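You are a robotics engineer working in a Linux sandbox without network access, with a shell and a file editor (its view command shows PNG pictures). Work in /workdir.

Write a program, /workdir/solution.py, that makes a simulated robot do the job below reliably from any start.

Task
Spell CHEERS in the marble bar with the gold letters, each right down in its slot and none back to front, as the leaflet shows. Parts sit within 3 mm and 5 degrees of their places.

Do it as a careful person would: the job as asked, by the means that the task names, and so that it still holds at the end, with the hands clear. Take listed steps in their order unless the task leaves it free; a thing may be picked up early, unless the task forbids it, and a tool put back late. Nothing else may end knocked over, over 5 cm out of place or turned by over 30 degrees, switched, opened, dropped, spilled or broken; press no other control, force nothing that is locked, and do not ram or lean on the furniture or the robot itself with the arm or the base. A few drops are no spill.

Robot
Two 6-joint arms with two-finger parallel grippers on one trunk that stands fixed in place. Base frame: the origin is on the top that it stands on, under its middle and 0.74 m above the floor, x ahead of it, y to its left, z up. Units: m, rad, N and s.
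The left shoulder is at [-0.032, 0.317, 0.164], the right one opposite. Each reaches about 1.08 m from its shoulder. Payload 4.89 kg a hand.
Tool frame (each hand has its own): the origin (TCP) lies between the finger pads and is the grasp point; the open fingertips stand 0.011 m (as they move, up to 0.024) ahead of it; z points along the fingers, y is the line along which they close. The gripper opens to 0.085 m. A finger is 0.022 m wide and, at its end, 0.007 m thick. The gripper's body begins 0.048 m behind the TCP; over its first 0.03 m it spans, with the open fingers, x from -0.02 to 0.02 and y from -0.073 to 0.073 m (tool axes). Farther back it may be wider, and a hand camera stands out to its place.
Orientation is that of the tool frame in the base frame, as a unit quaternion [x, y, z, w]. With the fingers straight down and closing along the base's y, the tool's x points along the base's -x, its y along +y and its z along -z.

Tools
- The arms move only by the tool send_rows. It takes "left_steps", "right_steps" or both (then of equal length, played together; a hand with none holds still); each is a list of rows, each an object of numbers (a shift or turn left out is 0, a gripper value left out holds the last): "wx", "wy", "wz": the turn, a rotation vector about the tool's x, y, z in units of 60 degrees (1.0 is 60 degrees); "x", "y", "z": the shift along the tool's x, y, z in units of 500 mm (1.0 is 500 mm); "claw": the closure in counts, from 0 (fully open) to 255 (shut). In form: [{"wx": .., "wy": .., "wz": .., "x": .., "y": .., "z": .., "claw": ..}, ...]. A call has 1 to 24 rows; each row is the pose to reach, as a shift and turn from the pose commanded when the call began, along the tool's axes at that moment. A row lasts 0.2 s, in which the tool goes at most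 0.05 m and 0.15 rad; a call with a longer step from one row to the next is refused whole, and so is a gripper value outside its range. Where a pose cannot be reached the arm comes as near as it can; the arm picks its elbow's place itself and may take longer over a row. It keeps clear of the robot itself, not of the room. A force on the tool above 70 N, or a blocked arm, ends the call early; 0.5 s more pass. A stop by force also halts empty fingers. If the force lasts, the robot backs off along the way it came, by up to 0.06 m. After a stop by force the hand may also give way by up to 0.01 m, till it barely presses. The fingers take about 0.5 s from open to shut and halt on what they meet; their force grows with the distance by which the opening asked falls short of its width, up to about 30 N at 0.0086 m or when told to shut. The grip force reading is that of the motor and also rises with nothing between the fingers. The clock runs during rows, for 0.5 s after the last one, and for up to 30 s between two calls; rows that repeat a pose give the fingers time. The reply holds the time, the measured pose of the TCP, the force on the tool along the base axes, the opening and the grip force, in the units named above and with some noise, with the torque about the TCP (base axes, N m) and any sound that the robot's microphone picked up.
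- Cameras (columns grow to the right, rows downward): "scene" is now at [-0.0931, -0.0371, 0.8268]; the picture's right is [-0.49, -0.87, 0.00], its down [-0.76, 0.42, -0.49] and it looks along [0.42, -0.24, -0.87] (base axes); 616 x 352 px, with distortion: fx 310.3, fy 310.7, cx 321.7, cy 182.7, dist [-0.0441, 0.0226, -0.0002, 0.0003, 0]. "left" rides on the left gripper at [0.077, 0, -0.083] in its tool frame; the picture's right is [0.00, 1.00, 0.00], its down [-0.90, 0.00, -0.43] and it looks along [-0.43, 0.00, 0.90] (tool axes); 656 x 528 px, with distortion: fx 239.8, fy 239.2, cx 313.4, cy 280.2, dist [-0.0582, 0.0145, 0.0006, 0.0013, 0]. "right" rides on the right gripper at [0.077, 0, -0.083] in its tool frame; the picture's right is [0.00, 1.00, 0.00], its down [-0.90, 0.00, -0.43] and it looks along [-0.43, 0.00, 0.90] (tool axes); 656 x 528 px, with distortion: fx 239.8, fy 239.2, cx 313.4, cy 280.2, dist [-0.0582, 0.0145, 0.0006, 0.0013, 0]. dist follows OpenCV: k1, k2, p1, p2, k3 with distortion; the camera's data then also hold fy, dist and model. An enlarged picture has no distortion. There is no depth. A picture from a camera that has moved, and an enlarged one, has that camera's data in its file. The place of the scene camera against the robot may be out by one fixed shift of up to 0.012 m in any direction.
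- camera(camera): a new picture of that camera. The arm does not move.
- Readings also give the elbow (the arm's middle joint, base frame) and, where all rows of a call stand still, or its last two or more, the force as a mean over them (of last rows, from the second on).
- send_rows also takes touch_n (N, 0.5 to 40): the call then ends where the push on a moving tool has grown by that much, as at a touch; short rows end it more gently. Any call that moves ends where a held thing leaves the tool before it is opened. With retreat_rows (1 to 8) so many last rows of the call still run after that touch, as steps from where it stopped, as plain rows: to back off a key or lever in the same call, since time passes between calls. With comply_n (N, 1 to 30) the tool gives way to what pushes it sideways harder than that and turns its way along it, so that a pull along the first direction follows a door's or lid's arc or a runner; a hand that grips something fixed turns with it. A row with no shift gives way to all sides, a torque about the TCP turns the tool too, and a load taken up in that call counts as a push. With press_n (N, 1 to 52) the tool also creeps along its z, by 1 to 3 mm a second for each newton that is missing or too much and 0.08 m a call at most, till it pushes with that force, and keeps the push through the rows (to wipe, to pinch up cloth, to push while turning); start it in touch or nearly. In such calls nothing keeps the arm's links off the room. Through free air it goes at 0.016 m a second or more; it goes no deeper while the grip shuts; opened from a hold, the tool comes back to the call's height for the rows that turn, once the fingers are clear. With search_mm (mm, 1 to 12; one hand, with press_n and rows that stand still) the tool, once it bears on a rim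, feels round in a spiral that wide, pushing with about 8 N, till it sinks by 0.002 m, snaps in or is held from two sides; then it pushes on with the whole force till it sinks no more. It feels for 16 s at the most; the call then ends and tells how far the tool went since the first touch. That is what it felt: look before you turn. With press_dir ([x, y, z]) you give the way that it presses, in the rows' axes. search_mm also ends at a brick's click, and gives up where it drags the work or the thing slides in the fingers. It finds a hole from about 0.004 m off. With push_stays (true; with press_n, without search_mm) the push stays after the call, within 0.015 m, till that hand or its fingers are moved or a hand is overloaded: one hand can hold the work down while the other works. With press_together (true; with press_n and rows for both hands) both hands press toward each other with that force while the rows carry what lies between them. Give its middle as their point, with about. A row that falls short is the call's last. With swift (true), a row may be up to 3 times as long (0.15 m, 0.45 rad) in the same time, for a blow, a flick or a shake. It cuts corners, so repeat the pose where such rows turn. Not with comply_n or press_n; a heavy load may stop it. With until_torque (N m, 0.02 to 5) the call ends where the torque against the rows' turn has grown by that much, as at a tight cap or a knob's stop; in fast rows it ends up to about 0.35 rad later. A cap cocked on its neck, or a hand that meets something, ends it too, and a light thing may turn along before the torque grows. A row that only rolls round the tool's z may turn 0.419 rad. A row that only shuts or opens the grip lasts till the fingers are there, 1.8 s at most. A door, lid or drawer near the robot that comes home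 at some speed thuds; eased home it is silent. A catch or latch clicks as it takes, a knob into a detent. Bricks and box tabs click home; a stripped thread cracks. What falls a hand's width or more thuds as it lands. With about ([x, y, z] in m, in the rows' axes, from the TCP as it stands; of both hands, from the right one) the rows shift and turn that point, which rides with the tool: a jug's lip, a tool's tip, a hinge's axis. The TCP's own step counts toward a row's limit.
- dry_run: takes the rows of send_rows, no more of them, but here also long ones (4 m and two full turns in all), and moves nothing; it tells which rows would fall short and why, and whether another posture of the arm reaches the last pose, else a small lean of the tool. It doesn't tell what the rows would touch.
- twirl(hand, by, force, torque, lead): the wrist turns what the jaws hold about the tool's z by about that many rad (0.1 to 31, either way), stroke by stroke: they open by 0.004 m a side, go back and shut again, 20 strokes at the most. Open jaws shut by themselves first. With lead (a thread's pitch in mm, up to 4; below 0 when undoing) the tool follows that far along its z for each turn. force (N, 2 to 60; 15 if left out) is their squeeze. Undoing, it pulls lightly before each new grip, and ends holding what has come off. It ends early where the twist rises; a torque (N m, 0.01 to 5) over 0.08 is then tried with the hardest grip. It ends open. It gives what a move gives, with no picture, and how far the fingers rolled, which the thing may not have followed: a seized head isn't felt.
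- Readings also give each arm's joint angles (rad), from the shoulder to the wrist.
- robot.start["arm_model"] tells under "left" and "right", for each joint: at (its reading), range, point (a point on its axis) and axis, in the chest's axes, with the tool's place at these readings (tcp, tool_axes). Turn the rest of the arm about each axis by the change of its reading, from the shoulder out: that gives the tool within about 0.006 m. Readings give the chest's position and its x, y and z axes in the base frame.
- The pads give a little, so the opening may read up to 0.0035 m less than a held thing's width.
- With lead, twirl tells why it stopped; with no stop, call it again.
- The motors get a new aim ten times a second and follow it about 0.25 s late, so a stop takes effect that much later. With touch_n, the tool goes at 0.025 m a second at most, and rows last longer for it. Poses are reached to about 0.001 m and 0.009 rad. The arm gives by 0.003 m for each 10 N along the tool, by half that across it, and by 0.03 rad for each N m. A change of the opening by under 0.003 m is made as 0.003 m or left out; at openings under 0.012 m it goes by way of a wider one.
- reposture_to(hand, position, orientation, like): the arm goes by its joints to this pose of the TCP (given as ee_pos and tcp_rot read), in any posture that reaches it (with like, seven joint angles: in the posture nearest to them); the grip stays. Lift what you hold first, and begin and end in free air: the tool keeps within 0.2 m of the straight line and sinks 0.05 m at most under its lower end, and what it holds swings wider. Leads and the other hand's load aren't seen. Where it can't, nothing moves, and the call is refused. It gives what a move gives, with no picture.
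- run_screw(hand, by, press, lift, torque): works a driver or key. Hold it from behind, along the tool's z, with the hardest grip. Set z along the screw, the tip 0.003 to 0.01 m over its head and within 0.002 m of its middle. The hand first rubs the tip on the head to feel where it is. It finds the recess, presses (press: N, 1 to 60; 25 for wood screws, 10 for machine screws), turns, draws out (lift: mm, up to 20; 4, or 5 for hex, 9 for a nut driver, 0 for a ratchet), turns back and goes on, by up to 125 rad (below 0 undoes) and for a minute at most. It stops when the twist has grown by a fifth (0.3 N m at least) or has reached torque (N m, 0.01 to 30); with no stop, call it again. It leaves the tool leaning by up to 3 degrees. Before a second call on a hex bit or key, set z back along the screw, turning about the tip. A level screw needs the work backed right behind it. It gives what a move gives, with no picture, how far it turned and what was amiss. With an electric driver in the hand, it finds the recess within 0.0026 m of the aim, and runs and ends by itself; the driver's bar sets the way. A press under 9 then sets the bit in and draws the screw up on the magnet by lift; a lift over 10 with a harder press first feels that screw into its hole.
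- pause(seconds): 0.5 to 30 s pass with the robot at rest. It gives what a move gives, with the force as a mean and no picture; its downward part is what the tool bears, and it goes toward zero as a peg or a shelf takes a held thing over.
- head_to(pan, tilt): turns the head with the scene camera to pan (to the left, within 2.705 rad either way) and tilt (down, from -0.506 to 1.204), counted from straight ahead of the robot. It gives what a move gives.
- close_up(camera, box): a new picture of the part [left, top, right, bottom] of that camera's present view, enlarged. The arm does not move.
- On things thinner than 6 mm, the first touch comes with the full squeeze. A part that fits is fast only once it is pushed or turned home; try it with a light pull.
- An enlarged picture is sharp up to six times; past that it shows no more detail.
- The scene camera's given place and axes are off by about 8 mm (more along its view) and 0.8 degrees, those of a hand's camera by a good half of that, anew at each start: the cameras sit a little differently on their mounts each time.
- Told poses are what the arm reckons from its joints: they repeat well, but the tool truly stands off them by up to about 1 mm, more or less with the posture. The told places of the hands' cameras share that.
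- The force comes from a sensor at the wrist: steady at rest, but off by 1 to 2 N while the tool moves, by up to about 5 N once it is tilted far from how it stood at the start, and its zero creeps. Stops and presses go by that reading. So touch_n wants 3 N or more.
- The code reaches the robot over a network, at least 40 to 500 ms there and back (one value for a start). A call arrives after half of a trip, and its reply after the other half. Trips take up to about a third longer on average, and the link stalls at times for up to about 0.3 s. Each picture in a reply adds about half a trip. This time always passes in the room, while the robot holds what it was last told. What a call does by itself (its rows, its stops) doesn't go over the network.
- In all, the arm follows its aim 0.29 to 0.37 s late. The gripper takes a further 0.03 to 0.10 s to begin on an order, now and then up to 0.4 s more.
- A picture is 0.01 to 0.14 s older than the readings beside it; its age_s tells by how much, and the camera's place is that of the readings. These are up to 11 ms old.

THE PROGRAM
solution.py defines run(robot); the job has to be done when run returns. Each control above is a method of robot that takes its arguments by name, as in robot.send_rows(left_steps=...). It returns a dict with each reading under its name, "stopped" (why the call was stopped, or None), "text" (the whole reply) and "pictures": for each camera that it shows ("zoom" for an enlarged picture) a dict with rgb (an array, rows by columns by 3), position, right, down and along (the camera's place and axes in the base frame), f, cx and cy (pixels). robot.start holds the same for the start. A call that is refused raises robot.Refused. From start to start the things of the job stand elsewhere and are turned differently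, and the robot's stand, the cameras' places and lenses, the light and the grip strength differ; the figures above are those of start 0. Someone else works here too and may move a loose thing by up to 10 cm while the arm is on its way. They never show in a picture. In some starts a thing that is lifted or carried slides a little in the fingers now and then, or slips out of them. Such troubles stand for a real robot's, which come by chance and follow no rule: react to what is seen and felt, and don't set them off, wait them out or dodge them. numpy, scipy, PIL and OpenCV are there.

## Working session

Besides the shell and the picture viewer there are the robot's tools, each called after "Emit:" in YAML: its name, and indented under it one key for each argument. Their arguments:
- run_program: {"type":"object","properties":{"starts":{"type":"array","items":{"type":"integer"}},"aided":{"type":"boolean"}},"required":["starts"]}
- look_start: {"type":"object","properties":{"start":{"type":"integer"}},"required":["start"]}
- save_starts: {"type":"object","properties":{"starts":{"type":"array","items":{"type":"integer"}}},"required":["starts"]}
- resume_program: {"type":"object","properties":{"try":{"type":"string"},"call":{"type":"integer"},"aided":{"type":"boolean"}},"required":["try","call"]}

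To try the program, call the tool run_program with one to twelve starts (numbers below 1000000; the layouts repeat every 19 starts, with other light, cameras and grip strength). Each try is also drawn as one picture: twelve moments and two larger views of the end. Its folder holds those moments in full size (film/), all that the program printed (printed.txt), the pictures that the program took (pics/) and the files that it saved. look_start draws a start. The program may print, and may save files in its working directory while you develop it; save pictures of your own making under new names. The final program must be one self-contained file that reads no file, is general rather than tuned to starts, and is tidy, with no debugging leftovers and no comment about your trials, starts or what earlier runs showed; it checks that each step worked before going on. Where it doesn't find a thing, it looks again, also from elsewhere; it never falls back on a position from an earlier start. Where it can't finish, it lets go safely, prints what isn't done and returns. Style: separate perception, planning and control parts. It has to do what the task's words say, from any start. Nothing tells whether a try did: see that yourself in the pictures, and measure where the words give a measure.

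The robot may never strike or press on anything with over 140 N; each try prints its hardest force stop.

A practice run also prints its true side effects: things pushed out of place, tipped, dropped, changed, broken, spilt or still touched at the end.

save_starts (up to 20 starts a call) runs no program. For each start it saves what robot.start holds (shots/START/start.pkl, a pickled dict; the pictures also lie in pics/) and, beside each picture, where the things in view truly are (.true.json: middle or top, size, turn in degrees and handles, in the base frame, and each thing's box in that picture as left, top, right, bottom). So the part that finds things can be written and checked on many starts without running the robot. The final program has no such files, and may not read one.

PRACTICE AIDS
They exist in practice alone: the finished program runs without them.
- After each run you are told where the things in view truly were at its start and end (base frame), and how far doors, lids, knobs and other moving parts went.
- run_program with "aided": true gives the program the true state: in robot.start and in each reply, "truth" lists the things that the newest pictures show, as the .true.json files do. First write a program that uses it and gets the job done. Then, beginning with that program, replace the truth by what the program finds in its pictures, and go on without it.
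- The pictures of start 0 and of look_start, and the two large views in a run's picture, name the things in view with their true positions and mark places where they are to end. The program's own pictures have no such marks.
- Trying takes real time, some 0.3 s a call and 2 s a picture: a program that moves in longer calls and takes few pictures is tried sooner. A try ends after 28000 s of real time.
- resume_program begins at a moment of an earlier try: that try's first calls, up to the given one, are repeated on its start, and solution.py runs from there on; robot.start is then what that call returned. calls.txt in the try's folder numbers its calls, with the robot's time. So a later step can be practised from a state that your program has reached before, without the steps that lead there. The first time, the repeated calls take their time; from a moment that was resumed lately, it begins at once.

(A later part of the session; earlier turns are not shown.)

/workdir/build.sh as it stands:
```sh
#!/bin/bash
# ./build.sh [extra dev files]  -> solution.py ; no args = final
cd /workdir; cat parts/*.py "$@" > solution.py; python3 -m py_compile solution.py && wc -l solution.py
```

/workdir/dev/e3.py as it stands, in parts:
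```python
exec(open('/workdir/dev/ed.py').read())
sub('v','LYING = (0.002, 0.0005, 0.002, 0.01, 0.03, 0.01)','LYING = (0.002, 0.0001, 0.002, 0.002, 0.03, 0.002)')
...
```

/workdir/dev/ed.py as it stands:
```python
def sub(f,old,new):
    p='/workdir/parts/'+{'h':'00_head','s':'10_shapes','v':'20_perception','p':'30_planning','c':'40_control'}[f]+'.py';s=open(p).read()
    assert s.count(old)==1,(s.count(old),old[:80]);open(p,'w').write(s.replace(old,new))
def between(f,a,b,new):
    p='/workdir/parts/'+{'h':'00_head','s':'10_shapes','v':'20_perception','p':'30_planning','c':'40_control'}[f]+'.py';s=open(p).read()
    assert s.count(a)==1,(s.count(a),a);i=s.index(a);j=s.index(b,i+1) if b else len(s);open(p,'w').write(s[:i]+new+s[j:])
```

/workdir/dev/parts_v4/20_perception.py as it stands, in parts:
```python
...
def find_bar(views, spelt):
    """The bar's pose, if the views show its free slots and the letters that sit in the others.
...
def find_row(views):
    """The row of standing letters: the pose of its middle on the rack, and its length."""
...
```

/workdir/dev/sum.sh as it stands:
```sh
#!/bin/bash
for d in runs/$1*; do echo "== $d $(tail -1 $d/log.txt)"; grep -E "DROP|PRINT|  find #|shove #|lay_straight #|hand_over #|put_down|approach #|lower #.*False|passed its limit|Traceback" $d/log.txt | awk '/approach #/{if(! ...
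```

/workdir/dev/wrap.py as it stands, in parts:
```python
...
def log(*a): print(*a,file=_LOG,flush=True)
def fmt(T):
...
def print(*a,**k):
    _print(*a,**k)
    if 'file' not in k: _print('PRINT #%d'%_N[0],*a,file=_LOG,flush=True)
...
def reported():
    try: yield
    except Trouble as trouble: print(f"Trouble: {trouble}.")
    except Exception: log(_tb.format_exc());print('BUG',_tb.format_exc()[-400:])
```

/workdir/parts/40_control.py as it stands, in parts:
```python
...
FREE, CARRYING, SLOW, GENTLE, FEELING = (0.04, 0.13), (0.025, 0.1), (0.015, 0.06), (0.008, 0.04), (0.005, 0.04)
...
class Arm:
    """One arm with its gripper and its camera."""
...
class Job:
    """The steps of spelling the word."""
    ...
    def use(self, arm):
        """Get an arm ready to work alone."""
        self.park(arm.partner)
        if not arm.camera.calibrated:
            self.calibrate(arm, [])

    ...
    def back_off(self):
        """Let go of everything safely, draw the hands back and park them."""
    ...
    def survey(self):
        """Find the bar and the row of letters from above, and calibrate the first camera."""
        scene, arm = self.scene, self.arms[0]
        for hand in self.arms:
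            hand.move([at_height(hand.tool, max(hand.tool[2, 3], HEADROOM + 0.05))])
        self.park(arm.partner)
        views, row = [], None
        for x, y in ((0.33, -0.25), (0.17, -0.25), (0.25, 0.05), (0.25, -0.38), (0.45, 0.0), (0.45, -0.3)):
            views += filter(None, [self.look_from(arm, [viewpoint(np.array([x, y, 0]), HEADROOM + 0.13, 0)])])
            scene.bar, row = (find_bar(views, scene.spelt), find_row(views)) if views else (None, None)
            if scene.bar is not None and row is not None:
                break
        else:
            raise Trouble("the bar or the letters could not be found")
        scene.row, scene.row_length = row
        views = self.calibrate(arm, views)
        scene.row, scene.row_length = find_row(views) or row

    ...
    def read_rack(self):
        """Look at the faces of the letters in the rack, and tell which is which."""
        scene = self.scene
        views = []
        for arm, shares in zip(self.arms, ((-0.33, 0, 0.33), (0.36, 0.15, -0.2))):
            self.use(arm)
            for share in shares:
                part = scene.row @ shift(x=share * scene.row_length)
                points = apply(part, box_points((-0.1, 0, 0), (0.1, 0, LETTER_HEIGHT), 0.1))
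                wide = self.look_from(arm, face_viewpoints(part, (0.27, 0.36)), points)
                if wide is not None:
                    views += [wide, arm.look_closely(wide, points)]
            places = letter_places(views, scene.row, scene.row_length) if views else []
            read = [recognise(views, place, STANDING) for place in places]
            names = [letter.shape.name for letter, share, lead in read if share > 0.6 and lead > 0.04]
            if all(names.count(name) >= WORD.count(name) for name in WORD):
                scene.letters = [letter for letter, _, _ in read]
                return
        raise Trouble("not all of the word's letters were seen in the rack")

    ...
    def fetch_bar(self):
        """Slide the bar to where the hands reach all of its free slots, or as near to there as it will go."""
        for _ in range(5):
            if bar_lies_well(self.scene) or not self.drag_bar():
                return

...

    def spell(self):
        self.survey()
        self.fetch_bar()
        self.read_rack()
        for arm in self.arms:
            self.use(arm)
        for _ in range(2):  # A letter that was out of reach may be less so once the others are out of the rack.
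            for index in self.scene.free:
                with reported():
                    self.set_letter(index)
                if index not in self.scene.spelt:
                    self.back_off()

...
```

```bash
cd /workdir && dev/sum.sh 032 120 | grep -v "skipped\|Not done\|approach\|slipped" | sed -E 's/ TRUE.*//' ; grep -h "leant\|track_bar.*False" runs/032*/log.txt | cut -c1-200
```

```text
== runs/032_start384 real 756 cpu 88 clock 766.9
DROP C 4 0.31 (180 -10 116 | 179 10 -89)
find #113-128  C(167 15 28 | 96 -58 174)
lay_straight #128-128 C(167 15 28 | 96 -58 174)] -> False 
shove #128-134 C(228 -10 28 | 96 -58 174)] -> True 
find #136-153  C(172 7 26 | 93 -45 175)
lay_straight #153-153 C(172 7 26 | 93 -45 175)] -> False 
shove #153-159 C(238 6 25 | 93 -45 175)] -> True 
find #161-178  C(183 3 22 | 92 -33 -178)
lay_straight #178-178 C(183 3 22 | 92 -33 -178)] -> False 
shove #178-184 C(220 3 22 | 92 -33 -178)] -> True 
find #186-205  C(196 4 7 | 90 0 -170)
hand_over #223-254 left (122 78 28 | 0 0 -89)] -> right 
DROP H 3 0.97 (179 -10 129 | 179 0 -89)
find #306-321  H(208 44 7 | -90 -0 -1)
hand_over #335-366 left (124 11 28 | 0 0 -89)] -> right 
== runs/032_start385 real 454 cpu 33 clock 488.8
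DROP C 3 0.87 (175 38 129 | 179 0 -88)
find #97-112  C(241 29 7 | -90 0 -13)
put_down #126-132 left [(190 -155 26 | 180 0 -90) (190 -75 26 | 180 0 -90) (190 -215 26 | 180 0 -90) (190 -15 26 | 180 0
lay_straight #112-132 C(209 -197 6 | -89 -0 -0)] -> True 
find #134-149  C(208 -198 7 | -90 0 -0)
hand_over #163-192 left (119 77 28 | 0 0 -88)] -> right 
DROP H 5 0.47 (134 25 117 | 179 0 -88)
== runs/032_start386 real 437 cpu 27 clock 470.1
DROP C 3 1.00 (177 38 128 | 179 -0 -88)
find #99-114  C(229 79 7 | -90 0 8)
hand_over #128-159 left (121 77 28 | 0 0 -88)] -> right 
DROP H 5 0.78 (122 24 116 | 179 0 -89)
== runs/032_start392 real 506 cpu 30 clock 536.9
DROP C 5 0.46 (146 48 117 | 179 11 -89)
find #115-132  C(142 73 56 | -179 -86 78)
hand_over #150-181 left (123 77 28 | 0 0 -89)] -> right 
DROP H 5 0.54 (135 16 116 | 180 -0 -89)
== runs/032_start403 real 504 cpu 33 clock 527.3
DROP C 5 0.11 (167 14 117 | -179 7 -88)
find #114-129  C(166 30 29 | 97 -63 172)
hand_over #143-174 left (123 77 28 | 0 0 -89)] -> right 
DROP H 3 0.94 (181 -11 129 | 179 0 -88)
find #225-240  H(181 -63 19 | -0 -0 88)
== runs/032_start411 real 460 cpu 37 clock 472.6
DROP C 3 0.94 (179 -11 128 | -180 11 -88)
find #101-116  C(169 11 27 | 94 -50 175)
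lay_straight #116-116 C(169 11 27 | 94 -50 175)] -> False 
shove #116-122 C(229 -14 26 | 94 -50 175)] -> True 
find #124-141  C(186 2 21 | 92 -30 -175)
hand_over #155-186 left (122 78 28 | 0 0 -89)] -> right 
DROP H 5 0.40 (145 8 114 | -179 0 -89)
== runs/032_start422 real 410 cpu 30 clock 429.6
DROP C 5 0.35 (154 35 114 | -179 10 -89)
DROP H 5 0.07 (165 -0 114 | -179 -0 -89)
find #164-179  H(210 -16 13 | -66 0 89)
hand_over #194-224 left (123 13 28 | 0 0 -89)] -> right 
== runs/032_start430 real 409 cpu 27 clock 421.6
DROP C 3 0.98 (181 -10 128 | -179 11 -89)
find #102-117  C(208 37 7 | -90 0 -1)
hand_over #131-161 left (124 78 28 | 0 0 -89)] -> right 
DROP H 5 0.77 (125 24 115 | -179 0 -89)
```

```bash
cd /workdir && ls runs/032_start385/film | tail -4; ls start0 start0/pics; python3 - <<'E'
import cv2,numpy as np
a=cv2.imread('runs/032_start385/film.png');print(a.shape)
b=a[600:,:]
cv2.imwrite('m1.png',cv2.resize(b,None,fx=1.4,fy=1.4,interpolation=cv2.INTER_CUBIC))
E
```

```text
08_269s.png
09_321s.png
10_399s.png
11_489s.png
start0:
pics

start0/pics:
000_left.json
000_left.png
000_right.json
000_right.png
000_scene.json
000_scene.png
(1000, 1280, 3)
```

View /workdir/m1.png

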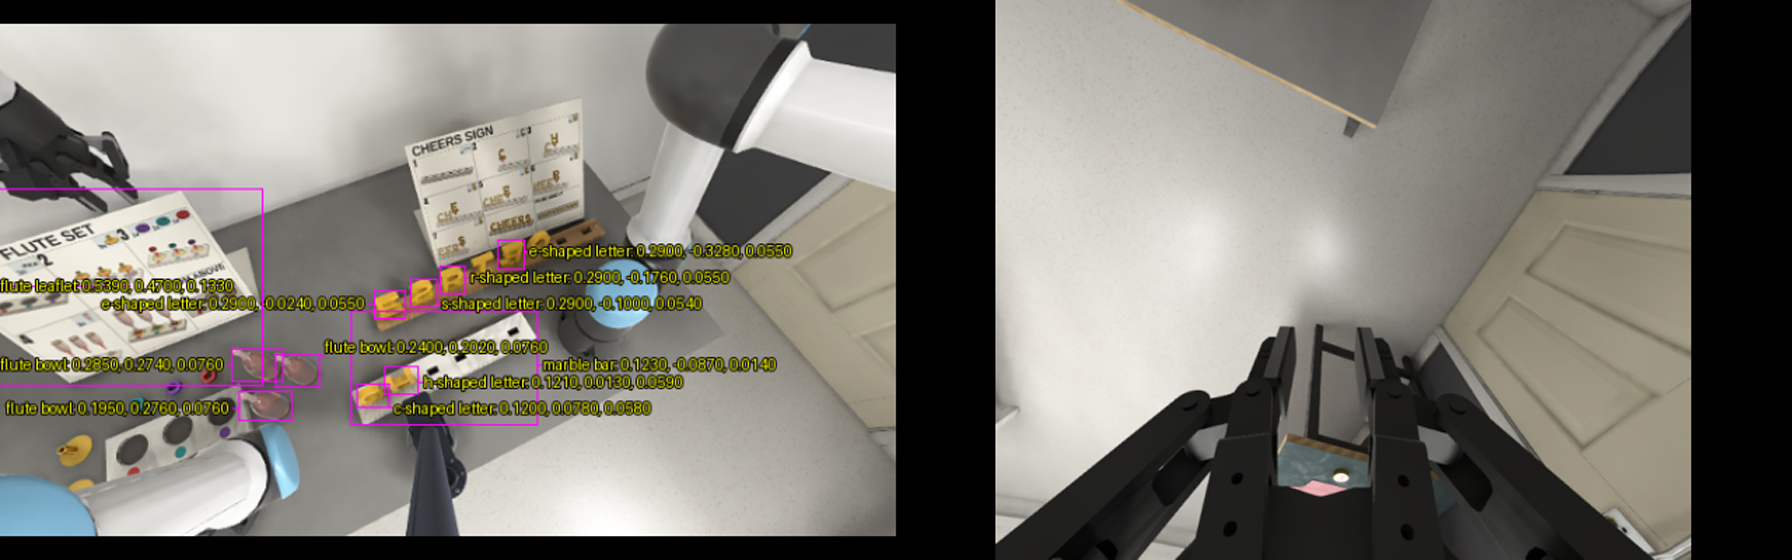

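View /workdir/start0/pics/000_scene.png

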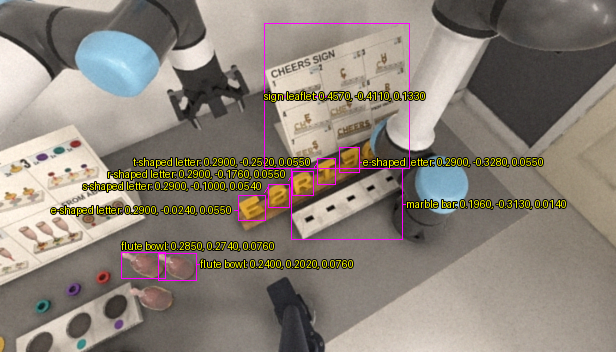

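```bash
cd /workdir
./build.sh dev/wrap.py
```

```text
1985 solution.py
```

Emit:
run_program:
  starts: [440,441,442,443,444,445,446,447,448,449,450,451]

```text
start 440: the program ran to its end; ended at 513 s after 308 calls; force stops 0; side effects: none; picture: runs/033_start440/film.png
truly, at the start (base frame, m): marble bar middle [0.193, -0.301, 0.014], turned -85.0 degrees; c-shaped letter middle [0.29, -0.48, 0.054], turned -90.0 degrees; h-shaped letter middle [0.29, -0.556, 0.055], turned -90.0 degrees; e-shaped letter middle [0.29, -0.024, 0.055], turned -90.0 degrees; e-shaped letter middle [0.29, -0.328, 0.055], turned 90.0 degrees; r-shaped letter middle [0.29, -0.176, 0.055], turned -90.0 degrees; s-shaped letter middle [0.29, -0.1, 0.054], turned 90.0 degrees; sign leaflet middle [0.484, -0.246, 0.133], turned -77.0 degrees; t-shaped letter middle [0.29, -0.252, 0.055], turned -90.0 degrees; flute bowl middle [0.24, 0.202, 0.076], turned -90.0 degrees; flute bowl middle [0.285, 0.274, 0.076], turned -90.0 degrees
truly, at the end (base frame, m): marble bar middle [0.124, -0.086, 0.014], turned -89.0 degrees; c-shaped letter middle [0.119, 0.078, 0.058], turned -89.0 degrees; h-shaped letter middle [0.121, 0.013, 0.059], turned -89.0 degrees; e-shaped letter middle [0.123, -0.053, 0.059], turned -88.0 degrees; e-shaped letter middle [0.125, -0.119, 0.059], turned -89.0 degrees; r-shaped letter middle [0.126, -0.185, 0.059], turned -88.0 degrees; s-shaped letter middle [0.128, -0.251, 0.058], turned -88.0 degrees; sign leaflet middle [0.484, -0.246, 0.133], turned -77.0 degrees; flute leaflet middle [0.539, 0.47, 0.133], turned -90.0 degrees; t-shaped letter middle [0.29, -0.252, 0.055], turned -90.0 degrees; flute bowl middle [0.285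, 0.274, 0.076], turned -90.0 degrees; o-shaped letter middle [0.29, -0.404, 0.054], turned -90.0 degrees; flute bowl middle [0.24, 0.202, 0.076], turned -90.0 degrees; flute bowl middle [0.195, 0.276, 0.076], turned -90.0 degrees

start 441: the program ran to its end; ended at 644 s after 319 calls; force stops 0; side effects: none; picture: runs/033_start441/film.png
truly, at the start (base frame, m): marble bar middle [0.2, -0.347, 0.014], turned -92.0 degrees; c-shaped letter middle [0.29, -0.53, 0.054], turned -90.0 degrees; h-shaped letter middle [0.29, -0.606, 0.055], turned -90.0 degrees; e-shaped letter middle [0.29, -0.074, 0.055], turned -90.0 degrees; e-shaped letter middle [0.29, -0.378, 0.055], turned 90.0 degrees; r-shaped letter middle [0.29, -0.226, 0.055], turned -90.0 degrees; s-shaped letter middle [0.29, -0.15, 0.054], turned 90.0 degrees; flute bowl middle [0.24, 0.152, 0.076], turned -90.0 degrees; t-shaped letter middle [0.29, -0.302, 0.055], turned -90.0 degrees; flute bowl middle [0.285, 0.224, 0.076], turned -90.0 degrees; flute bowl middle [0.195, 0.226, 0.076], turned -90.0 degrees; sign leaflet middle [0.508, -0.461, 0.133], turned -97.0 degrees
truly, at the end (base frame, m): marble bar middle [0.125, -0.087, 0.014], turned -89.0 degrees; c-shaped letter middle [0.122, 0.078, 0.058], turned -89.0 degrees; h-shaped letter middle [0.124, 0.012, 0.059], turned -89.0 degrees; e-shaped letter middle [0.125, -0.054, 0.059], turned -89.0 degrees; e-shaped letter middle [0.126, -0.12, 0.059], turned -89.0 degrees; r-shaped letter middle [0.127, -0.186, 0.059], turned -89.0 degrees; s-shaped letter middle [0.128, -0.252, 0.058], turned -89.0 degrees; flute leaflet middle [0.539, 0.42, 0.133], turned -90.0 degrees; t-shaped letter middle [0.29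, -0.302, 0.055], turned -90.0 degrees; flute bowl middle [0.285, 0.224, 0.076], turned -90.0 degrees; sign leaflet middle [0.508, -0.461, 0.133], turned -97.0 degrees; flute bowl middle [0.24, 0.152, 0.076], turned -90.0 degrees; o-shaped letter middle [0.29, -0.454, 0.054], turned -90.0 degrees; flute bowl middle [0.195, 0.226, 0.076], turned -90.0 degrees

start 442: the program ran to its end; ended at 536 s after 312 calls; force stops 0; side effects: none; picture: runs/033_start442/film.png
truly, at the start (base frame, m): marble bar middle [0.203, -0.253, 0.014], turned -87.0 degrees; c-shaped letter middle [0.29, -0.48, 0.054], turned -90.0 degrees; h-shaped letter middle [0.29, -0.556, 0.055], turned -90.0 degrees; e-shaped letter middle [0.29, -0.024, 0.055], turned -90.0 degrees; e-shaped letter middle [0.29, -0.328, 0.055], turned 90.0 degrees; r-shaped letter middle [0.29, -0.176, 0.055], turned -90.0 degrees; s-shaped letter middle [0.29, -0.1, 0.054], turned 90.0 degrees; sign leaflet middle [0.446, -0.382, 0.133], turned -93.0 degrees; o-shaped letter middle [0.29, -0.404, 0.054], turned -90.0 degrees; t-shaped letter middle [0.29, -0.252, 0.055], turned -90.0 degrees
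truly, at the end (base frame, m): marble bar middle [0.123, -0.086, 0.014], turned -88.0 degrees; c-shaped letter middle [0.118, 0.079, 0.058], turned -88.0 degrees; h-shaped letter middle [0.121, 0.013, 0.059], turned -88.0 degrees; e-shaped letter middle [0.122, -0.054, 0.059], turned -88.0 degrees; e-shaped letter middle [0.124, -0.119, 0.059], turned -88.0 degrees; r-shaped letter middle [0.126, -0.185, 0.059], turned -88.0 degrees; s-shaped letter middle [0.128, -0.251, 0.058], turned -88.0 degrees; sign leaflet middle [0.446, -0.382, 0.133], turned -93.0 degrees; flute leaflet middle [0.539, 0.47, 0.133], turned -90.0 degrees; t-shaped letter middle [0.29, -0.252, 0.055], turned -90.0 degrees; flute bowl middle [0.285, 0.274, 0.076], turned -90.0 degrees; o-shaped letter middle [0.29, -0.404, 0.054], turned -90.0 degrees; flute bowl middle [0.24, 0.202, 0.076], turned -90.0 degrees; flute bowl middle [0.195, 0.276, 0.076], turned -90.0 degrees

start 443: the program ran to its end; ended at 523 s after 309 calls; force stops 0; side effects: none; picture: runs/033_start443/film.png
truly, at the start (base frame, m): marble bar middle [0.177, -0.266, 0.014], turned -92.0 degrees; c-shaped letter middle [0.29, -0.48, 0.054], turned -90.0 degrees; h-shaped letter middle [0.29, -0.556, 0.055], turned -90.0 degrees; e-shaped letter middle [0.29, -0.024, 0.055], turned -90.0 degrees; e-shaped letter middle [0.29, -0.328, 0.055], turned 90.0 degrees; r-shaped letter middle [0.29, -0.176, 0.055], turned -90.0 degrees; s-shaped letter middle [0.29, -0.1, 0.054], turned 90.0 degrees; sign leaflet middle [0.526, -0.33, 0.133], turned -106.0 degrees; t-shaped letter middle [0.29, -0.252, 0.055], turned -90.0 degrees; flute bowl middle [0.24, 0.202, 0.076], turned -90.0 degrees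; flute bowl middle [0.285, 0.274, 0.076], turned -90.0 degrees; o-shaped letter middle [0.29, -0.404, 0.054], turned -90.0 degrees
truly, at the end (base frame, m): marble bar middle [0.125, -0.086, 0.014], turned -89.0 degrees; c-shaped letter middle [0.121, 0.079, 0.058], turned -89.0 degrees; h-shaped letter middle [0.123, 0.013, 0.059], turned -89.0 degrees; e-shaped letter middle [0.125, -0.054, 0.059], turned -89.0 degrees; e-shaped letter middle [0.126, -0.119, 0.059], turned -89.0 degrees; r-shaped letter middle [0.127, -0.185, 0.059], turned -89.0 degrees; s-shaped letter middle [0.129, -0.251, 0.058], turned -89.0 degrees; sign leaflet middle [0.526, -0.33, 0.133], turned -106.0 degrees; flute leaflet middle [0.539, 0.47, 0.133], turned -90.0 degrees; t-shaped letter middle [0.29, -0.252, 0.055], turned -90.0 degrees; flute bowl middle [0.285, 0.274, 0.076], turned -90.0 degrees; o-shaped letter middle [0.29, -0.404, 0.054], turned -90.0 degrees; flute bowl middle [0.24, 0.202, 0.076], turned -90.0 degrees; flute bowl middle [0.195, 0.276, 0.076], turned -90.0 degrees

start 444: the program ran to its end; ended at 504 s after 310 calls; force stops 0; side effects: none; picture: runs/033_start444/film.png
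truly, at the start (base frame, m): marble bar middle [0.185, -0.338, 0.014], turned -84.0 degrees; c-shaped letter middle [0.29, -0.48, 0.054], turned -90.0 degrees; h-shaped letter middle [0.29, -0.556, 0.055], turned -90.0 degrees; e-shaped letter middle [0.29, -0.024, 0.055], turned -90.0 degrees; e-shaped letter middle [0.29, -0.328, 0.055], turned 90.0 degrees; r-shaped letter middle [0.29, -0.176, 0.055], turned -90.0 degrees; s-shaped letter middle [0.29, -0.1, 0.054], turned 90.0 degrees; t-shaped letter middle [0.29, -0.252, 0.055], turned -90.0 degrees; flute bowl middle [0.24, 0.202, 0.076], turned -90.0 degrees; sign leaflet middle [0.556, -0.361, 0.133], turned -85.0 degrees; flute bowl middle [0.285, 0.274, 0.076], turned -90.0 degrees; o-shaped letter middle [0.29, -0.404, 0.054], turned -90.0 degrees
truly, at the end (base frame, m): marble bar middle [0.123, -0.086, 0.014], turned -89.0 degrees; c-shaped letter middle [0.121, 0.079, 0.058], turned -89.0 degrees; h-shaped letter middle [0.122, 0.013, 0.059], turned -89.0 degrees; e-shaped letter middle [0.122, -0.053, 0.059], turned -89.0 degrees; e-shaped letter middle [0.124, -0.119, 0.059], turned -89.0 degrees; r-shaped letter middle [0.125, -0.185, 0.059], turned -89.0 degrees; s-shaped letter middle [0.126, -0.251, 0.058], turned -90.0 degrees; sign leaflet middle [0.556, -0.361, 0.133], turned -85.0 degrees; flute leaflet middle [0.539, 0.47, 0.133], turned -90.0 degrees; t-shaped letter middle [0.29, -0.252, 0.055], turned -90.0 degrees; flute bowl middle [0.285, 0.274, 0.076], turned -90.0 degrees; o-shaped letter middle [0.29, -0.404, 0.054], turned -90.0 degrees; flute bowl middle [0.24, 0.202, 0.076], turned -90.0 degrees; flute bowl middle [0.195, 0.276, 0.076], turned -90.0 degrees

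start 445: the program ran to its end; ended at 562 s after 311 calls; force stops 0; side effects: none; picture: runs/033_start445/film.png
truly, at the start (base frame, m): marble bar middle [0.176, -0.261, 0.014], turned -91.0 degrees; c-shaped letter middle [0.29, -0.48, 0.054], turned -90.0 degrees; h-shaped letter middle [0.29, -0.556, 0.055], turned -90.0 degrees; e-shaped letter middle [0.29, -0.024, 0.055], turned -90.0 degrees; e-shaped letter middle [0.29, -0.328, 0.055], turned 90.0 degrees; r-shaped letter middle [0.29, -0.176, 0.055], turned -90.0 degrees; s-shaped letter middle [0.29, -0.1, 0.054], turned 90.0 degrees; t-shaped letter middle [0.29, -0.252, 0.055], turned -90.0 degrees; flute bowl middle [0.24, 0.202, 0.076], turned -90.0 degrees; sign leaflet middle [0.525, -0.338, 0.133], turned -82.0 degrees; flute bowl middle [0.285, 0.274, 0.076], turned -90.0 degrees
truly, at the end (base frame, m): marble bar middle [0.126, -0.086, 0.014], turned -89.0 degrees; c-shaped letter middle [0.124, 0.079, 0.058], turned -89.0 degrees; h-shaped letter middle [0.125, 0.013, 0.059], turned -89.0 degrees; e-shaped letter middle [0.126, -0.054, 0.059], turned -89.0 degrees; e-shaped letter middle [0.127, -0.12, 0.059], turned -89.0 degrees; r-shaped letter middle [0.128, -0.185, 0.059], turned -89.0 degrees; s-shaped letter middle [0.129, -0.251, 0.058], turned -89.0 degrees; sign leaflet middle [0.525, -0.338, 0.133], turned -82.0 degrees; flute leaflet middle [0.539, 0.47, 0.133], turned -90.0 degrees; t-shaped letter middle [0.29, -0.252, 0.055], turned -90.0 degrees; flute bowl middle [0.285, 0.274, 0.076], turned -90.0 degrees; o-shaped letter middle [0.29, -0.404, 0.054], turned -90.0 degrees; flute bowl middle [0.24, 0.202, 0.076], turned -90.0 degrees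; flute bowl middle [0.195, 0.276, 0.076], turned -90.0 degrees

start 446: the program ran to its end; ended at 572 s after 308 calls; force stops 0; side effects: none; picture: runs/033_start446/film.png
truly, at the start (base frame, m): marble bar middle [0.211, -0.251, 0.014], turned -85.0 degrees; c-shaped letter middle [0.29, -0.48, 0.054], turned -90.0 degrees; h-shaped letter middle [0.29, -0.556, 0.055], turned -90.0 degrees; e-shaped letter middle [0.29, -0.024, 0.055], turned -90.0 degrees; e-shaped letter middle [0.29, -0.328, 0.055], turned 90.0 degrees; r-shaped letter middle [0.29, -0.176, 0.055], turned -90.0 degrees; s-shaped letter middle [0.29, -0.1, 0.054], turned 90.0 degrees; t-shaped letter middle [0.29, -0.252, 0.055], turned -90.0 degrees; sign leaflet middle [0.536, -0.425, 0.133], turned -88.0 degrees; o-shaped letter middle [0.29, -0.404, 0.054], turned -90.0 degrees; flute bowl middle [0.24, 0.202, 0.076], turned -90.0 degrees
truly, at the end (base frame, m): marble bar middle [0.122, -0.086, 0.014], turned -88.0 degrees; c-shaped letter middle [0.117, 0.079, 0.058], turned -88.0 degrees; h-shaped letter middle [0.119, 0.013, 0.059], turned -88.0 degrees; e-shaped letter middle [0.121, -0.053, 0.059], turned -88.0 degrees; e-shaped letter middle [0.124, -0.118, 0.059], turned -88.0 degrees; r-shaped letter middle [0.125, -0.185, 0.059], turned -88.0 degrees; s-shaped letter middle [0.127, -0.25, 0.058], turned -89.0 degrees; t-shaped letter middle [0.29, -0.252, 0.055], turned -90.0 degrees; flute leaflet middle [0.539, 0.47, 0.133], turned -90.0 degrees; sign leaflet middle [0.536, -0.425, 0.133], turned -88.0 degrees; flute bowl middle [0.285, 0.274, 0.076], turned -90.0 degrees; o-shaped letter middle [0.29, -0.404, 0.054], turned -90.0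 degrees; flute bowl middle [0.24, 0.202, 0.076], turned -90.0 degrees; flute bowl middle [0.195, 0.276, 0.076], turned -90.0 degrees

start 447: the program ran to its end; ended at 488 s after 306 calls; force stops 0; side effects: none; picture: runs/033_start447/film.png
truly, at the start (base frame, m): marble bar middle [0.205, -0.273, 0.014], turned -96.0 degrees; c-shaped letter middle [0.29, -0.48, 0.054], turned -90.0 degrees; h-shaped letter middle [0.29, -0.556, 0.055], turned -90.0 degrees; e-shaped letter middle [0.29, -0.024, 0.055], turned -90.0 degrees; e-shaped letter middle [0.29, -0.328, 0.055], turned 90.0 degrees; r-shaped letter middle [0.29, -0.176, 0.055], turned -90.0 degrees; s-shaped letter middle [0.29, -0.1, 0.054], turned 90.0 degrees; t-shaped letter middle [0.29, -0.252, 0.055], turned -90.0 degrees; sign leaflet middle [0.456, -0.357, 0.133], turned -79.0 degrees; flute bowl middle [0.24, 0.202, 0.076], turned -90.0 degrees; flute bowl middle [0.285, 0.274, 0.076], turned -90.0 degrees
truly, at the end (base frame, m): marble bar middle [0.125, -0.086, 0.014], turned -89.0 degrees; c-shaped letter middle [0.122, 0.079, 0.058], turned -89.0 degrees; h-shaped letter middle [0.123, 0.013, 0.059], turned -89.0 degrees; e-shaped letter middle [0.124, -0.053, 0.059], turned -88.0 degrees; e-shaped letter middle [0.126, -0.119, 0.059], turned -88.0 degrees; r-shaped letter middle [0.127, -0.186, 0.059], turned -89.0 degrees; s-shaped letter middle [0.129, -0.251, 0.058], turned -88.0 degrees; sign leaflet middle [0.456, -0.357, 0.133], turned -79.0 degrees; flute leaflet middle [0.539, 0.47, 0.133], turned -90.0 degrees; t-shaped letter middle [0.29, -0.252, 0.055], turned -90.0 degrees; flute bowl middle [0.285, 0.274, 0.076], turned -90.0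 degrees; o-shaped letter middle [0.29, -0.404, 0.054], turned -90.0 degrees; flute bowl middle [0.24, 0.202, 0.076], turned -90.0 degrees; flute bowl middle [0.195, 0.276, 0.076], turned -90.0 degrees

start 448: the program ran to its end; ended at 514 s after 310 calls; force stops 0; side effects: none; picture: runs/033_start448/film.png
truly, at the start (base frame, m): marble bar middle [0.21, -0.33, 0.014], turned -86.0 degrees; c-shaped letter middle [0.29, -0.48, 0.054], turned -90.0 degrees; h-shaped letter middle [0.29, -0.556, 0.055], turned -90.0 degrees; e-shaped letter middle [0.29, -0.024, 0.055], turned -90.0 degrees; e-shaped letter middle [0.29, -0.328, 0.055], turned 90.0 degrees; r-shaped letter middle [0.29, -0.176, 0.055], turned -90.0 degrees; s-shaped letter middle [0.29, -0.1, 0.054], turned 90.0 degrees; sign leaflet middle [0.449, -0.332, 0.133], turned -93.0 degrees; t-shaped letter middle [0.29, -0.252, 0.055], turned -90.0 degrees
truly, at the end (base frame, m): marble bar middle [0.124, -0.087, 0.014], turned -89.0 degrees; c-shaped letter middle [0.12, 0.078, 0.058], turned -89.0 degrees; h-shaped letter middle [0.122, 0.012, 0.059], turned -89.0 degrees; e-shaped letter middle [0.123, -0.054, 0.059], turned -89.0 degrees; e-shaped letter middle [0.124, -0.12, 0.059], turned -89.0 degrees; r-shaped letter middle [0.126, -0.186, 0.059], turned -89.0 degrees; s-shaped letter middle [0.128, -0.252, 0.058], turned -88.0 degrees; sign leaflet middle [0.449, -0.332, 0.133], turned -93.0 degrees; t-shaped letter middle [0.29, -0.252, 0.055], turned -90.0 degrees; flute leaflet middle [0.539, 0.47, 0.133], turned -90.0 degrees; flute bowl middle [0.285, 0.274, 0.076], turned -90.0 degrees; o-shaped letter middle [0.29, -0.404, 0.054], turned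 -90.0 degrees; flute bowl middle [0.24, 0.202, 0.076], turned -90.0 degrees; flute bowl middle [0.195, 0.276, 0.076], turned -90.0 degrees

start 449: the program ran to its end; ended at 551 s after 312 calls; force stops 0; side effects: none; picture: runs/033_start449/film.png
truly, at the start (base frame, m): marble bar middle [0.193, -0.357, 0.014], turned -100.0 degrees; c-shaped letter middle [0.29, -0.53, 0.054], turned -90.0 degrees; h-shaped letter middle [0.29, -0.606, 0.055], turned -90.0 degrees; e-shaped letter middle [0.29, -0.074, 0.055], turned -90.0 degrees; e-shaped letter middle [0.29, -0.378, 0.055], turned 90.0 degrees; r-shaped letter middle [0.29, -0.226, 0.055], turned -90.0 degrees; s-shaped letter middle [0.29, -0.15, 0.054], turned 90.0 degrees; flute bowl middle [0.24, 0.152, 0.076], turned -90.0 degrees; sign leaflet middle [0.59, -0.406, 0.133], turned -83.0 degrees; flute bowl middle [0.285, 0.224, 0.076], turned -90.0 degrees
truly, at the end (base frame, m): marble bar middle [0.126, -0.087, 0.014], turned -89.0 degrees; c-shaped letter middle [0.124, 0.078, 0.058], turned -89.0 degrees; h-shaped letter middle [0.125, 0.012, 0.059], turned -90.0 degrees; e-shaped letter middle [0.126, -0.053, 0.059], turned -89.0 degrees; e-shaped letter middle [0.127, -0.119, 0.059], turned -89.0 degrees; r-shaped letter middle [0.127, -0.186, 0.059], turned -89.0 degrees; s-shaped letter middle [0.128, -0.252, 0.058], turned -89.0 degrees; flute leaflet middle [0.539, 0.42, 0.133], turned -90.0 degrees; t-shaped letter middle [0.29, -0.302, 0.055], turned -90.0 degrees; flute bowl middle [0.285, 0.224, 0.076], turned -90.0 degrees; sign leaflet middle [0.59, -0.406, 0.133], turned -83.0 degrees; flute bowl middle [0.24, 0.152, 0.076], turned -90.0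 degrees; flute bowl middle [0.195, 0.226, 0.076], turned -90.0 degrees; o-shaped letter middle [0.29, -0.454, 0.054], turned -90.0 degrees

start 450: the program ran to its end; ended at 608 s after 348 calls; force stops 0; side effects: none; picture: runs/033_start450/film.png
truly, at the start (base frame, m): marble bar middle [0.223, -0.279, 0.014], turned -89.0 degrees; c-shaped letter middle [0.29, -0.48, 0.054], turned -90.0 degrees; h-shaped letter middle [0.29, -0.556, 0.055], turned -90.0 degrees; e-shaped letter middle [0.29, -0.024, 0.055], turned -90.0 degrees; e-shaped letter middle [0.29, -0.328, 0.055], turned 90.0 degrees; r-shaped letter middle [0.29, -0.176, 0.055], turned -90.0 degrees; s-shaped letter middle [0.29, -0.1, 0.054], turned 90.0 degrees; sign leaflet middle [0.569, -0.179, 0.133], turned -103.0 degrees; t-shaped letter middle [0.29, -0.252, 0.055], turned -90.0 degrees
truly, at the end (base frame, m): marble bar middle [0.123, -0.086, 0.014], turned -88.0 degrees; c-shaped letter middle [0.118, 0.079, 0.058], turned -89.0 degrees; h-shaped letter middle [0.12, 0.014, 0.059], turned -89.0 degrees; e-shaped letter middle [0.122, -0.052, 0.059], turned -88.0 degrees; e-shaped letter middle [0.124, -0.118, 0.059], turned -89.0 degrees; r-shaped letter middle [0.126, -0.185, 0.059], turned -89.0 degrees; s-shaped letter middle [0.127, -0.251, 0.058], turned -88.0 degrees; flute leaflet middle [0.539, 0.47, 0.133], turned -90.0 degrees; flute bowl middle [0.285, 0.274, 0.076], turned -90.0 degrees; t-shaped letter middle [0.29, -0.252, 0.055], turned -90.0 degrees; flute bowl middle [0.24, 0.202, 0.076], turned -90.0 degrees; flute bowl middle [0.195, 0.276, 0.076], turned -90.0 degrees; sign leaflet middle [0.569, -0.179, 0.133], turned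 -103.0 degrees
Trouble: the letter S slipped out of the fingers.

start 451: the program ran to its end; ended at 551 s after 308 calls; force stops 0; side effects: none; picture: runs/033_start451/film.png
truly, at the start (base frame, m): marble bar middle [0.202, -0.313, 0.014], turned -89.0 degrees; c-shaped letter middle [0.29, -0.48, 0.054], turned -90.0 degrees; h-shaped letter middle [0.29, -0.556, 0.055], turned -90.0 degrees; e-shaped letter middle [0.29, -0.024, 0.055], turned -90.0 degrees; e-shaped letter middle [0.29, -0.328, 0.055], turned 90.0 degrees; r-shaped letter middle [0.29, -0.176, 0.055], turned -90.0 degrees; s-shaped letter middle [0.29, -0.1, 0.054], turned 90.0 degrees; flute bowl middle [0.24, 0.202, 0.076], turned -90.0 degrees; t-shaped letter middle [0.29, -0.252, 0.055], turned -90.0 degrees; flute bowl middle [0.285, 0.274, 0.076], turned -90.0 degrees; sign leaflet middle [0.499, -0.372, 0.133], turned -109.0 degrees
truly, at the end (base frame, m): marble bar middle [0.124, -0.086, 0.014], turned -89.0 degrees; c-shaped letter middle [0.12, 0.079, 0.058], turned -88.0 degrees; h-shaped letter middle [0.122, 0.013, 0.059], turned -88.0 degrees; e-shaped letter middle [0.124, -0.053, 0.059], turned -88.0 degrees; e-shaped letter middle [0.125, -0.119, 0.059], turned -88.0 degrees; r-shaped letter middle [0.126, -0.186, 0.059], turned -89.0 degrees; s-shaped letter middle [0.128, -0.251, 0.058], turned -88.0 degrees; sign leaflet middle [0.499, -0.372, 0.133], turned -109.0 degrees; flute leaflet middle [0.539, 0.47, 0.133], turned -90.0 degrees; t-shaped letter middle [0.29, -0.252, 0.055], turned -90.0 degrees; flute bowl middle [0.285, 0.274, 0.076], turned -90.0 degrees; o-shaped letter middle [0.29, -0.404, 0.054], turned -90.0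 degrees; flute bowl middle [0.24, 0.202, 0.076], turned -90.0 degrees; flute bowl middle [0.195, 0.276, 0.076], turned -90.0 degrees
```

```bash
cd /workdir; grep -H "leant\|thud\|lower #.*False\|line_up #.*False\|track_bar.*False\|BUG\|hardest\|!!" runs/033*/log.txt | cut -c10-230 | sed -E 's/ +/ /g' | head -30; dev/sum.sh 033_start450 170; echo; for d in runs/033*; do echo $d $(grep -c press_down $d/log.txt) $(grep -c "drag_bar" $d/log.txt) $(tail -1 $d/log.txt) $(grep "recognise" $d/log.txt | tail -6 | sed -E 's/.*\) ([0-9.]+) ([0-9.e-]+)\].*/\1\/\2/' | cut -c1-12); done
```

```text
start441/log.txt: lower #296-303 -> False S(127.4 -251.9 60.4 | 0.1 -0.4 -89.3) mid [ 0.1274 -0.2517 0.0909] [ 394.9798 -245.565 305.7 ](124.4 -86.5 28.0 | 0.0 0.0 -89.0)
start450/log.txt: !! bring #286 Trouble('the letter S slipped out of the fingers')
start450/log.txt: !! put_in #286 Trouble('the letter S slipped out of the fingers')
== runs/033_start450 real 676 cpu 37 clock 608.2
PRINT #286 the letter S slipped out of the fingers.
find #290-308  S(288 -101 23 | 0 0 89) 
approach #308-311 right S(288 -101 23 | 0 0 89) G14(0 0 56 | 180 -11 -0)] -> True 

runs/033_start440 0 2 real 586 cpu 31 clock 512.5 0.998/0.1915 0.9799/0.170 0.989/0.1741 0.9912/0.176 0.9878/0.173 0.9941/0.173
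runs/033_start441 1 2 real 721 cpu 32 clock 644.2 0.9984/0.204 0.9838/0.235 0.9936/0.179 0.9942/0.178 0.9872/0.180 0.9779/0.192
runs/033_start442 1 2 real 619 cpu 31 clock 536.3 0.9997/0.191 0.9901/0.2 0.9934/0.168 0.9889/0.173 0.9853/0.170 0.9957/0.174
runs/033_start443 1 2 real 588 cpu 31 clock 522.9 0.9985/0.200 0.9789/0.217 0.9951/0.183 0.9921/0.183 0.9891/0.177 0.9812/0.202
runs/033_start444 1 2 real 575 cpu 30 clock 504.1 0.9988/0.199 0.9761/0.204 0.9899/0.174 0.9884/0.178 0.9954/0.176 0.9907/0.183
runs/033_start445 0 2 real 621 cpu 30 clock 562.1 0.9997/0.195 0.9883/0.225 0.9957/0.166 0.9967/0.174 0.9948/0.174 0.995/0.1834
runs/033_start446 0 2 real 643 cpu 30 clock 571.5 0.9991/0.192 0.983/0.241 0.9968/0.167 0.9934/0.171 0.9921/0.171 0.9943/0.175
runs/033_start447 0 2 real 561 cpu 30 clock 487.9 0.9999/0.194 0.9884/0.211 0.9965/0.165 0.9955/0.175 0.9889/0.173 0.9942/0.184
runs/033_start448 0 2 real 572 cpu 30 clock 514.4 0.9891/0.198 0.9686/0.211 0.9881/0.161 0.9752/0.176 0.9707/0.178 0.9669/0.182
runs/033_start449 1 2 real 606 cpu 30 clock 551.0 0.9998/0.200 0.9886/0.202 0.9947/0.177 0.9961/0.177 0.9927/0.173 0.9992/0.184
runs/033_start450 0 2 real 676 cpu 37 clock 608.2 0.9998/0.196 0.9806/0.279 0.9927/0.178 0.9928/0.174 0.9863/0.174 0.9964/0.192
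runs/033_start451 0 2 real 613 cpu 30 clock 550.6 0.9998/0.194 0.9759/0.214 0.9956/0.171 0.9924/0.18 0.9949/0.172 0.9902/0.194
```

```bash
cd /workdir && awk '/bring #28|bring #29/{p=1} p' runs/033_start441/log.txt | grep -v dry_run | sed -E 's/^ +//; s/the force on the tool changed by as much as was asked; the commanded pose now lies on the row.s line, as far along as t//' | cut -c1-210 | head -24; echo; grep -B1 "press_down" runs/033*/log.txt | grep press_down | cut -c10-140 | sed -E 's/ +/ /g'; echo; grep -h "line_up" runs/031*/log.txt runs/032*/log.txt | python3 -c "
import sys,re,numpy as np,collections
D=collections.defaultdict(list)
for l in sys.stdin:
    m=re.search(r'True (\w)\(.*mid \[([^]]*)\] TRUE \w \[([^]]*)\].*\]\(([-\d. ]+)\| [-\d.]+ [-\d.]+ ([-\d.]+)\)TRUE m \[([^]]*)\]',l)
    if m:
        e=np.array(m[2].split(),float)-np.array(m[3].split(','),float); b=np.array(m[4].split(),float)/1000-np.array(m[6].split(','),float)
        D[m[1]].append((e-b)[:2]*1000)
for k,v in D.items(): print(k,len(v),np.mean(v,0).round(2),np.std(v,0).round(2))"
```

```text
bring #283-293  -> V291 S(183.4 -251.1 72.9 | 0.6 -0.2 -88.8) mid [ 0.1831 -0.251   0.1034] (284.9 -248.8 309.0 | -179.9 48.8 1.3)
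feel #294-295 [right (128.6 -251.3 117.5 | 179.9 -23.3 -88.7) 6] -> False (128.4 -251.2 117.8 | 179.7 -23.2 -88.8) F [1.7 0.  1. ]
find_in_hand #296-296  -> [(-23.5 1.2 51.4 | 180.0 -23.2 0.3) 0.9876] 
line_up #293-296  -> True S(126.9 -250.0 61.3 | -0.2 -0.0 -89.2) mid [ 0.127  -0.2499  0.0918] [ 394.9798 -245.565   305.7   ](124.4 -86.5 28.0 | 0.0 0.0 -89.0)
@300 send_rows {'touch_n': 5} ["stopped in row 4 (right hand): ", 'F [0.9, 0.4, 0.9] T [0.03, 0.2, -0.08] w 0.0139 at [0.129, -0.2532, 0.0999]']
feel #299-300 [right (128.6 -252.8 80.5 | 179.9 -23.2 -88.7) 5] -> True (129.0 -253.2 99.9 | 179.9 -22.8 -88.7) F [0.9 0.4 0.9]
press_down #300-301 [right 8] -> None (128.6 -253.0 92.9 | 179.9 -22.9 -88.5) F [1.1 0.3 1.1]
find_in_hand #302-302  -> [(-23.4 1.2 51.6 | 180.0 -23.1 0.3) 0.9937] 
lower #296-303  -> False S(127.4 -251.9 60.4 | 0.1 -0.4 -89.3) mid [ 0.1274 -0.2517  0.0909] [ 394.9798 -245.565   305.7   ](124.4 -86.5 28.0 | 0.0 0.0 -89.0)
feel #304-305 [right (127.1 -252.8 117.7 | 179.9 -23.1 -88.7) 6] -> False (127.2 -253.0 117.7 | 179.5 -23.2 -88.4) F [1.4 0.  0.6]
find_in_hand #306-306  -> [(-23.0 1.3 50.4 | 180.0 -23.1 0.3) 0.9767] 
line_up #303-306  -> True S(125.5 -251.7 62.3 | -0.4 -0.1 -88.8) mid [ 0.1257 -0.2517  0.0928] [ 393.5088 -245.5631  305.7   ](122.9 -86.6 28.0 | 0.0 0.0 -89.0)
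@310 send_rows {'touch_n': 5} ["stopped in row 7 (right hand): ", 'F [1.4, 0.2, 2.7] T [0.0, 0.14, -0.06] w 0.0139 at [0.1277, -0.2527, 0.0843]']
feel #309-310 [right (127.2 -252.9 79.4 | 179.9 -23.1 -88.7) 5] -> True (127.7 -252.7 84.3 | 180.0 -23.0 -89.1) F [1.4 0.2 2.7]
find_in_hand #311-311  -> [(-23.2 1.3 50.6 | 180.0 -23.1 0.2) 0.9903] 
lower #306-311  -> True S(126.3 -251.1 28.7 | 0.0 0.1 -89.3) mid [ 0.1263 -0.2512  0.0592] [ 393.5088 -245.5631  305.7   ](122.9 -86.6 28.0 | 0.0 0.0 -89.0)
recognise #314-314  -> [S(125.8 -251.4 28.2 | -0.0 -0.2 -89.0) 0.9779 0.1927] 
put_in #283-314 [J right 5] -> None 
set_letter #265-314 [J 5] -> None 
back_off #314-319 [J] -> None 
real 721 cpu 32 clock 644.2

start441/log.txt: press_down #300-301 [right 8] -> None (128.6 -253.0 92.9 | 179.9 -22.9 -88.5) F [1.1 0.3 1.1]
start442/log.txt: press_down #226-227 [right 8] -> None (124.7 -119.5 84.0 | -179.9 -0.1 -88.2) F [-1. -2.1 4.7]
start443/log.txt: press_down #184-185 [right 8] -> None (124.6 -54.0 83.2 | -179.9 0.6 -88.5) F [-0.6 -2.3 10.2]
start444/log.txt: press_down #300-301 [right 8] -> None (126.6 -251.7 84.6 | 180.0 -22.8 -90.0) F [-3.5 -1.6 11.8]
start449/log.txt: press_down #228-229 [right 8] -> None (125.9 -117.1 84.2 | -179.5 0.2 -89.2) F [-1.5 -2.4 9.1]
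```

```bash
cd /workdir && ./build.sh && awk 'length>120{print FILENAME": "FNR": "length}' solution.py; (python3 -m pyflakes solution.py || true) 2>&1 | head; python3 - <<'E'
import ast,re,collections
src=open('solution.py').read();t=ast.parse(src)
names=collections.Counter(re.findall(r'[A-Za-z_]\w*',src))
defs=set()
for n in ast.walk(t):
    if isinstance(n,(ast.FunctionDef,ast.ClassDef)): defs.add(n.name)
    if isinstance(n,ast.Attribute) and isinstance(n.ctx,ast.Store): defs.add(n.attr)
    if isinstance(n,(ast.Import,ast.ImportFrom)): defs|={a.asname or a.name for a in n.names}
for n in t.body:
    if isinstance(n,ast.Assign): defs|={x.id for tg in n.targets for x in ast.walk(tg) if isinstance(x,ast.Name)}
print('used once:',[d for d in defs if names[d]<2])
for f in ast.walk(t):
    if isinstance(f,ast.FunctionDef):
        st={x.id for x in ast.walk(f) if isinstance(x,ast.Name) and isinstance(x.ctx,ast.Store)}|{a.arg for a in f.args.args}
        ld={x.id for x in ast.walk(f) if isinstance(x,ast.Name) and isinstance(x.ctx,ast.Load)}
        u=st-ld-{'_','self'}
        if u: print(f.name,u)
print([ (n.lineno) for n in ast.walk(t) if isinstance(n,ast.Call) and getattr(n.func,'id','') in('open','print','eval','exec')])
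E
grep -n -i "truth\|debug\|trial\|start [0-9]\|layout\|earlier\|TODO" solution.py
```

```text
1900 solution.py
python3.13: No module named pyflakes
used once: ['run']
[32, 1893]
576:    trials = []
582:        trials.append((max(scores), shape, starts[np.argmax(scores)]))
584:    for _, shape, start in sorted(trials, key=lambda trial: -trial[0])[:4]:
1701:        return all(np.any(np.greater(gap(place, earlier), (0.005, 0.15))) for earlier in self.tried)
```

```bash
cd /workdir && python3 - <<'E'
exec(open('/workdir/dev/ed.py').read())
p,c,v='pcv'
sub(v,"    trials = []\n","    candidates = []\n")
sub(v,"trials.append(","candidates.append(")
sub(v,"sorted(trials, key=lambda trial: -trial[0])","sorted(candidates, key=lambda candidate: -candidate[0])")
sub(c,'''        views, row = [], None
''','''        views = []
''')
sub(c,'''            scene.bar, row = (find_bar(views, scene.spelt), find_row(views)) if views else (None, None)
            if scene.bar is not None and row is not None:
''','''            bar, row = (find_bar(views, scene.spelt), find_row(views)) if views else (None, None)
            if bar is not None and row is not None:
''')
sub(c,'''        scene.row, scene.row_length = row
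''','''        scene.bar, (scene.row, scene.row_length) = bar, row
''')
sub(c,'''    def spell(self):
        self.survey()
        self.fetch_bar()
        self.read_rack()
        for arm in self.arms:
            self.use(arm)
''','''    def insist_on(self, step, *arguments):
        """Take a step; if it goes wrong, get the hands clear and take it once more."""
        with reported():
            return step(*arguments)
        self.back_off()
        return step(*arguments)

    def spell(self):
        for step in (self.survey, self.fetch_bar, self.read_rack):
            self.insist_on(step)
        for arm in self.arms:
            self.insist_on(self.use, arm)
''')
E
cat > dev/fault.py <<'E'

# ---- DEV ONLY: one fault in each preparing step; only the C is set ----
_F={'n':0,'done':set(),'step':None}
_ins=Job.insist_on
def _insf(self,step,*a):
    key=len(_F['done']);_F['step']=key;_F['n']=0;_F['done'].add(key);_F['armed']=key<3
    try: return _ins(self,step,*a)
    finally: _F['armed']=False
Job.insist_on=_insf
_play1=Arm._play
def _playf(self,waypoints,pace,**options):
    if _F.get('armed'):
        _F['n']+=1
        if (_F['step']==0 and _F['n']==7) or (_F['step']==1 and pace==GENTLE and len(waypoints)>5) or (_F['step']==2 and _F['n']==2):
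            _F['armed']=False
            _play1(self,waypoints[:max(1,len(waypoints)//2)],pace,**options);log('FAULT',_F['step'],fmt(self.tool))
            return 'injected fault'
    return _play1(self,waypoints,pace,**options)
Arm._play=_playf
_sl=Job.set_letter
def _sl2(self,index):
    if index<1: _sl(self,index)
Job.set_letter=_sl2
E
./build.sh dev/wrap.py dev/fault.py; sed -n '/def survey/,/def calibrate/p' parts/40_control.py
```

```text
2014 solution.py
    def survey(self):
        """Find the bar and the row of letters from above, and calibrate the first camera."""
        scene, arm = self.scene, self.arms[0]
        for hand in self.arms:
            hand.move([at_height(hand.tool, max(hand.tool[2, 3], HEADROOM + 0.05))])
        self.park(arm.partner)
        views = []
        for x, y in ((0.33, -0.25), (0.17, -0.25), (0.25, 0.05), (0.25, -0.38), (0.45, 0.0), (0.45, -0.3)):
            views += filter(None, [self.look_from(arm, [viewpoint(np.array([x, y, 0]), HEADROOM + 0.13, 0)])])
            bar, row = (find_bar(views, scene.spelt), find_row(views)) if views else (None, None)
            if bar is not None and row is not None:
                break
        else:
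            raise Trouble("the bar or the letters could not be found")
        scene.bar, (scene.row, scene.row_length) = bar, row
        views = self.calibrate(arm, views)
        scene.row, scene.row_length = find_row(views) or row

    def calibrate(self, arm, views):
```

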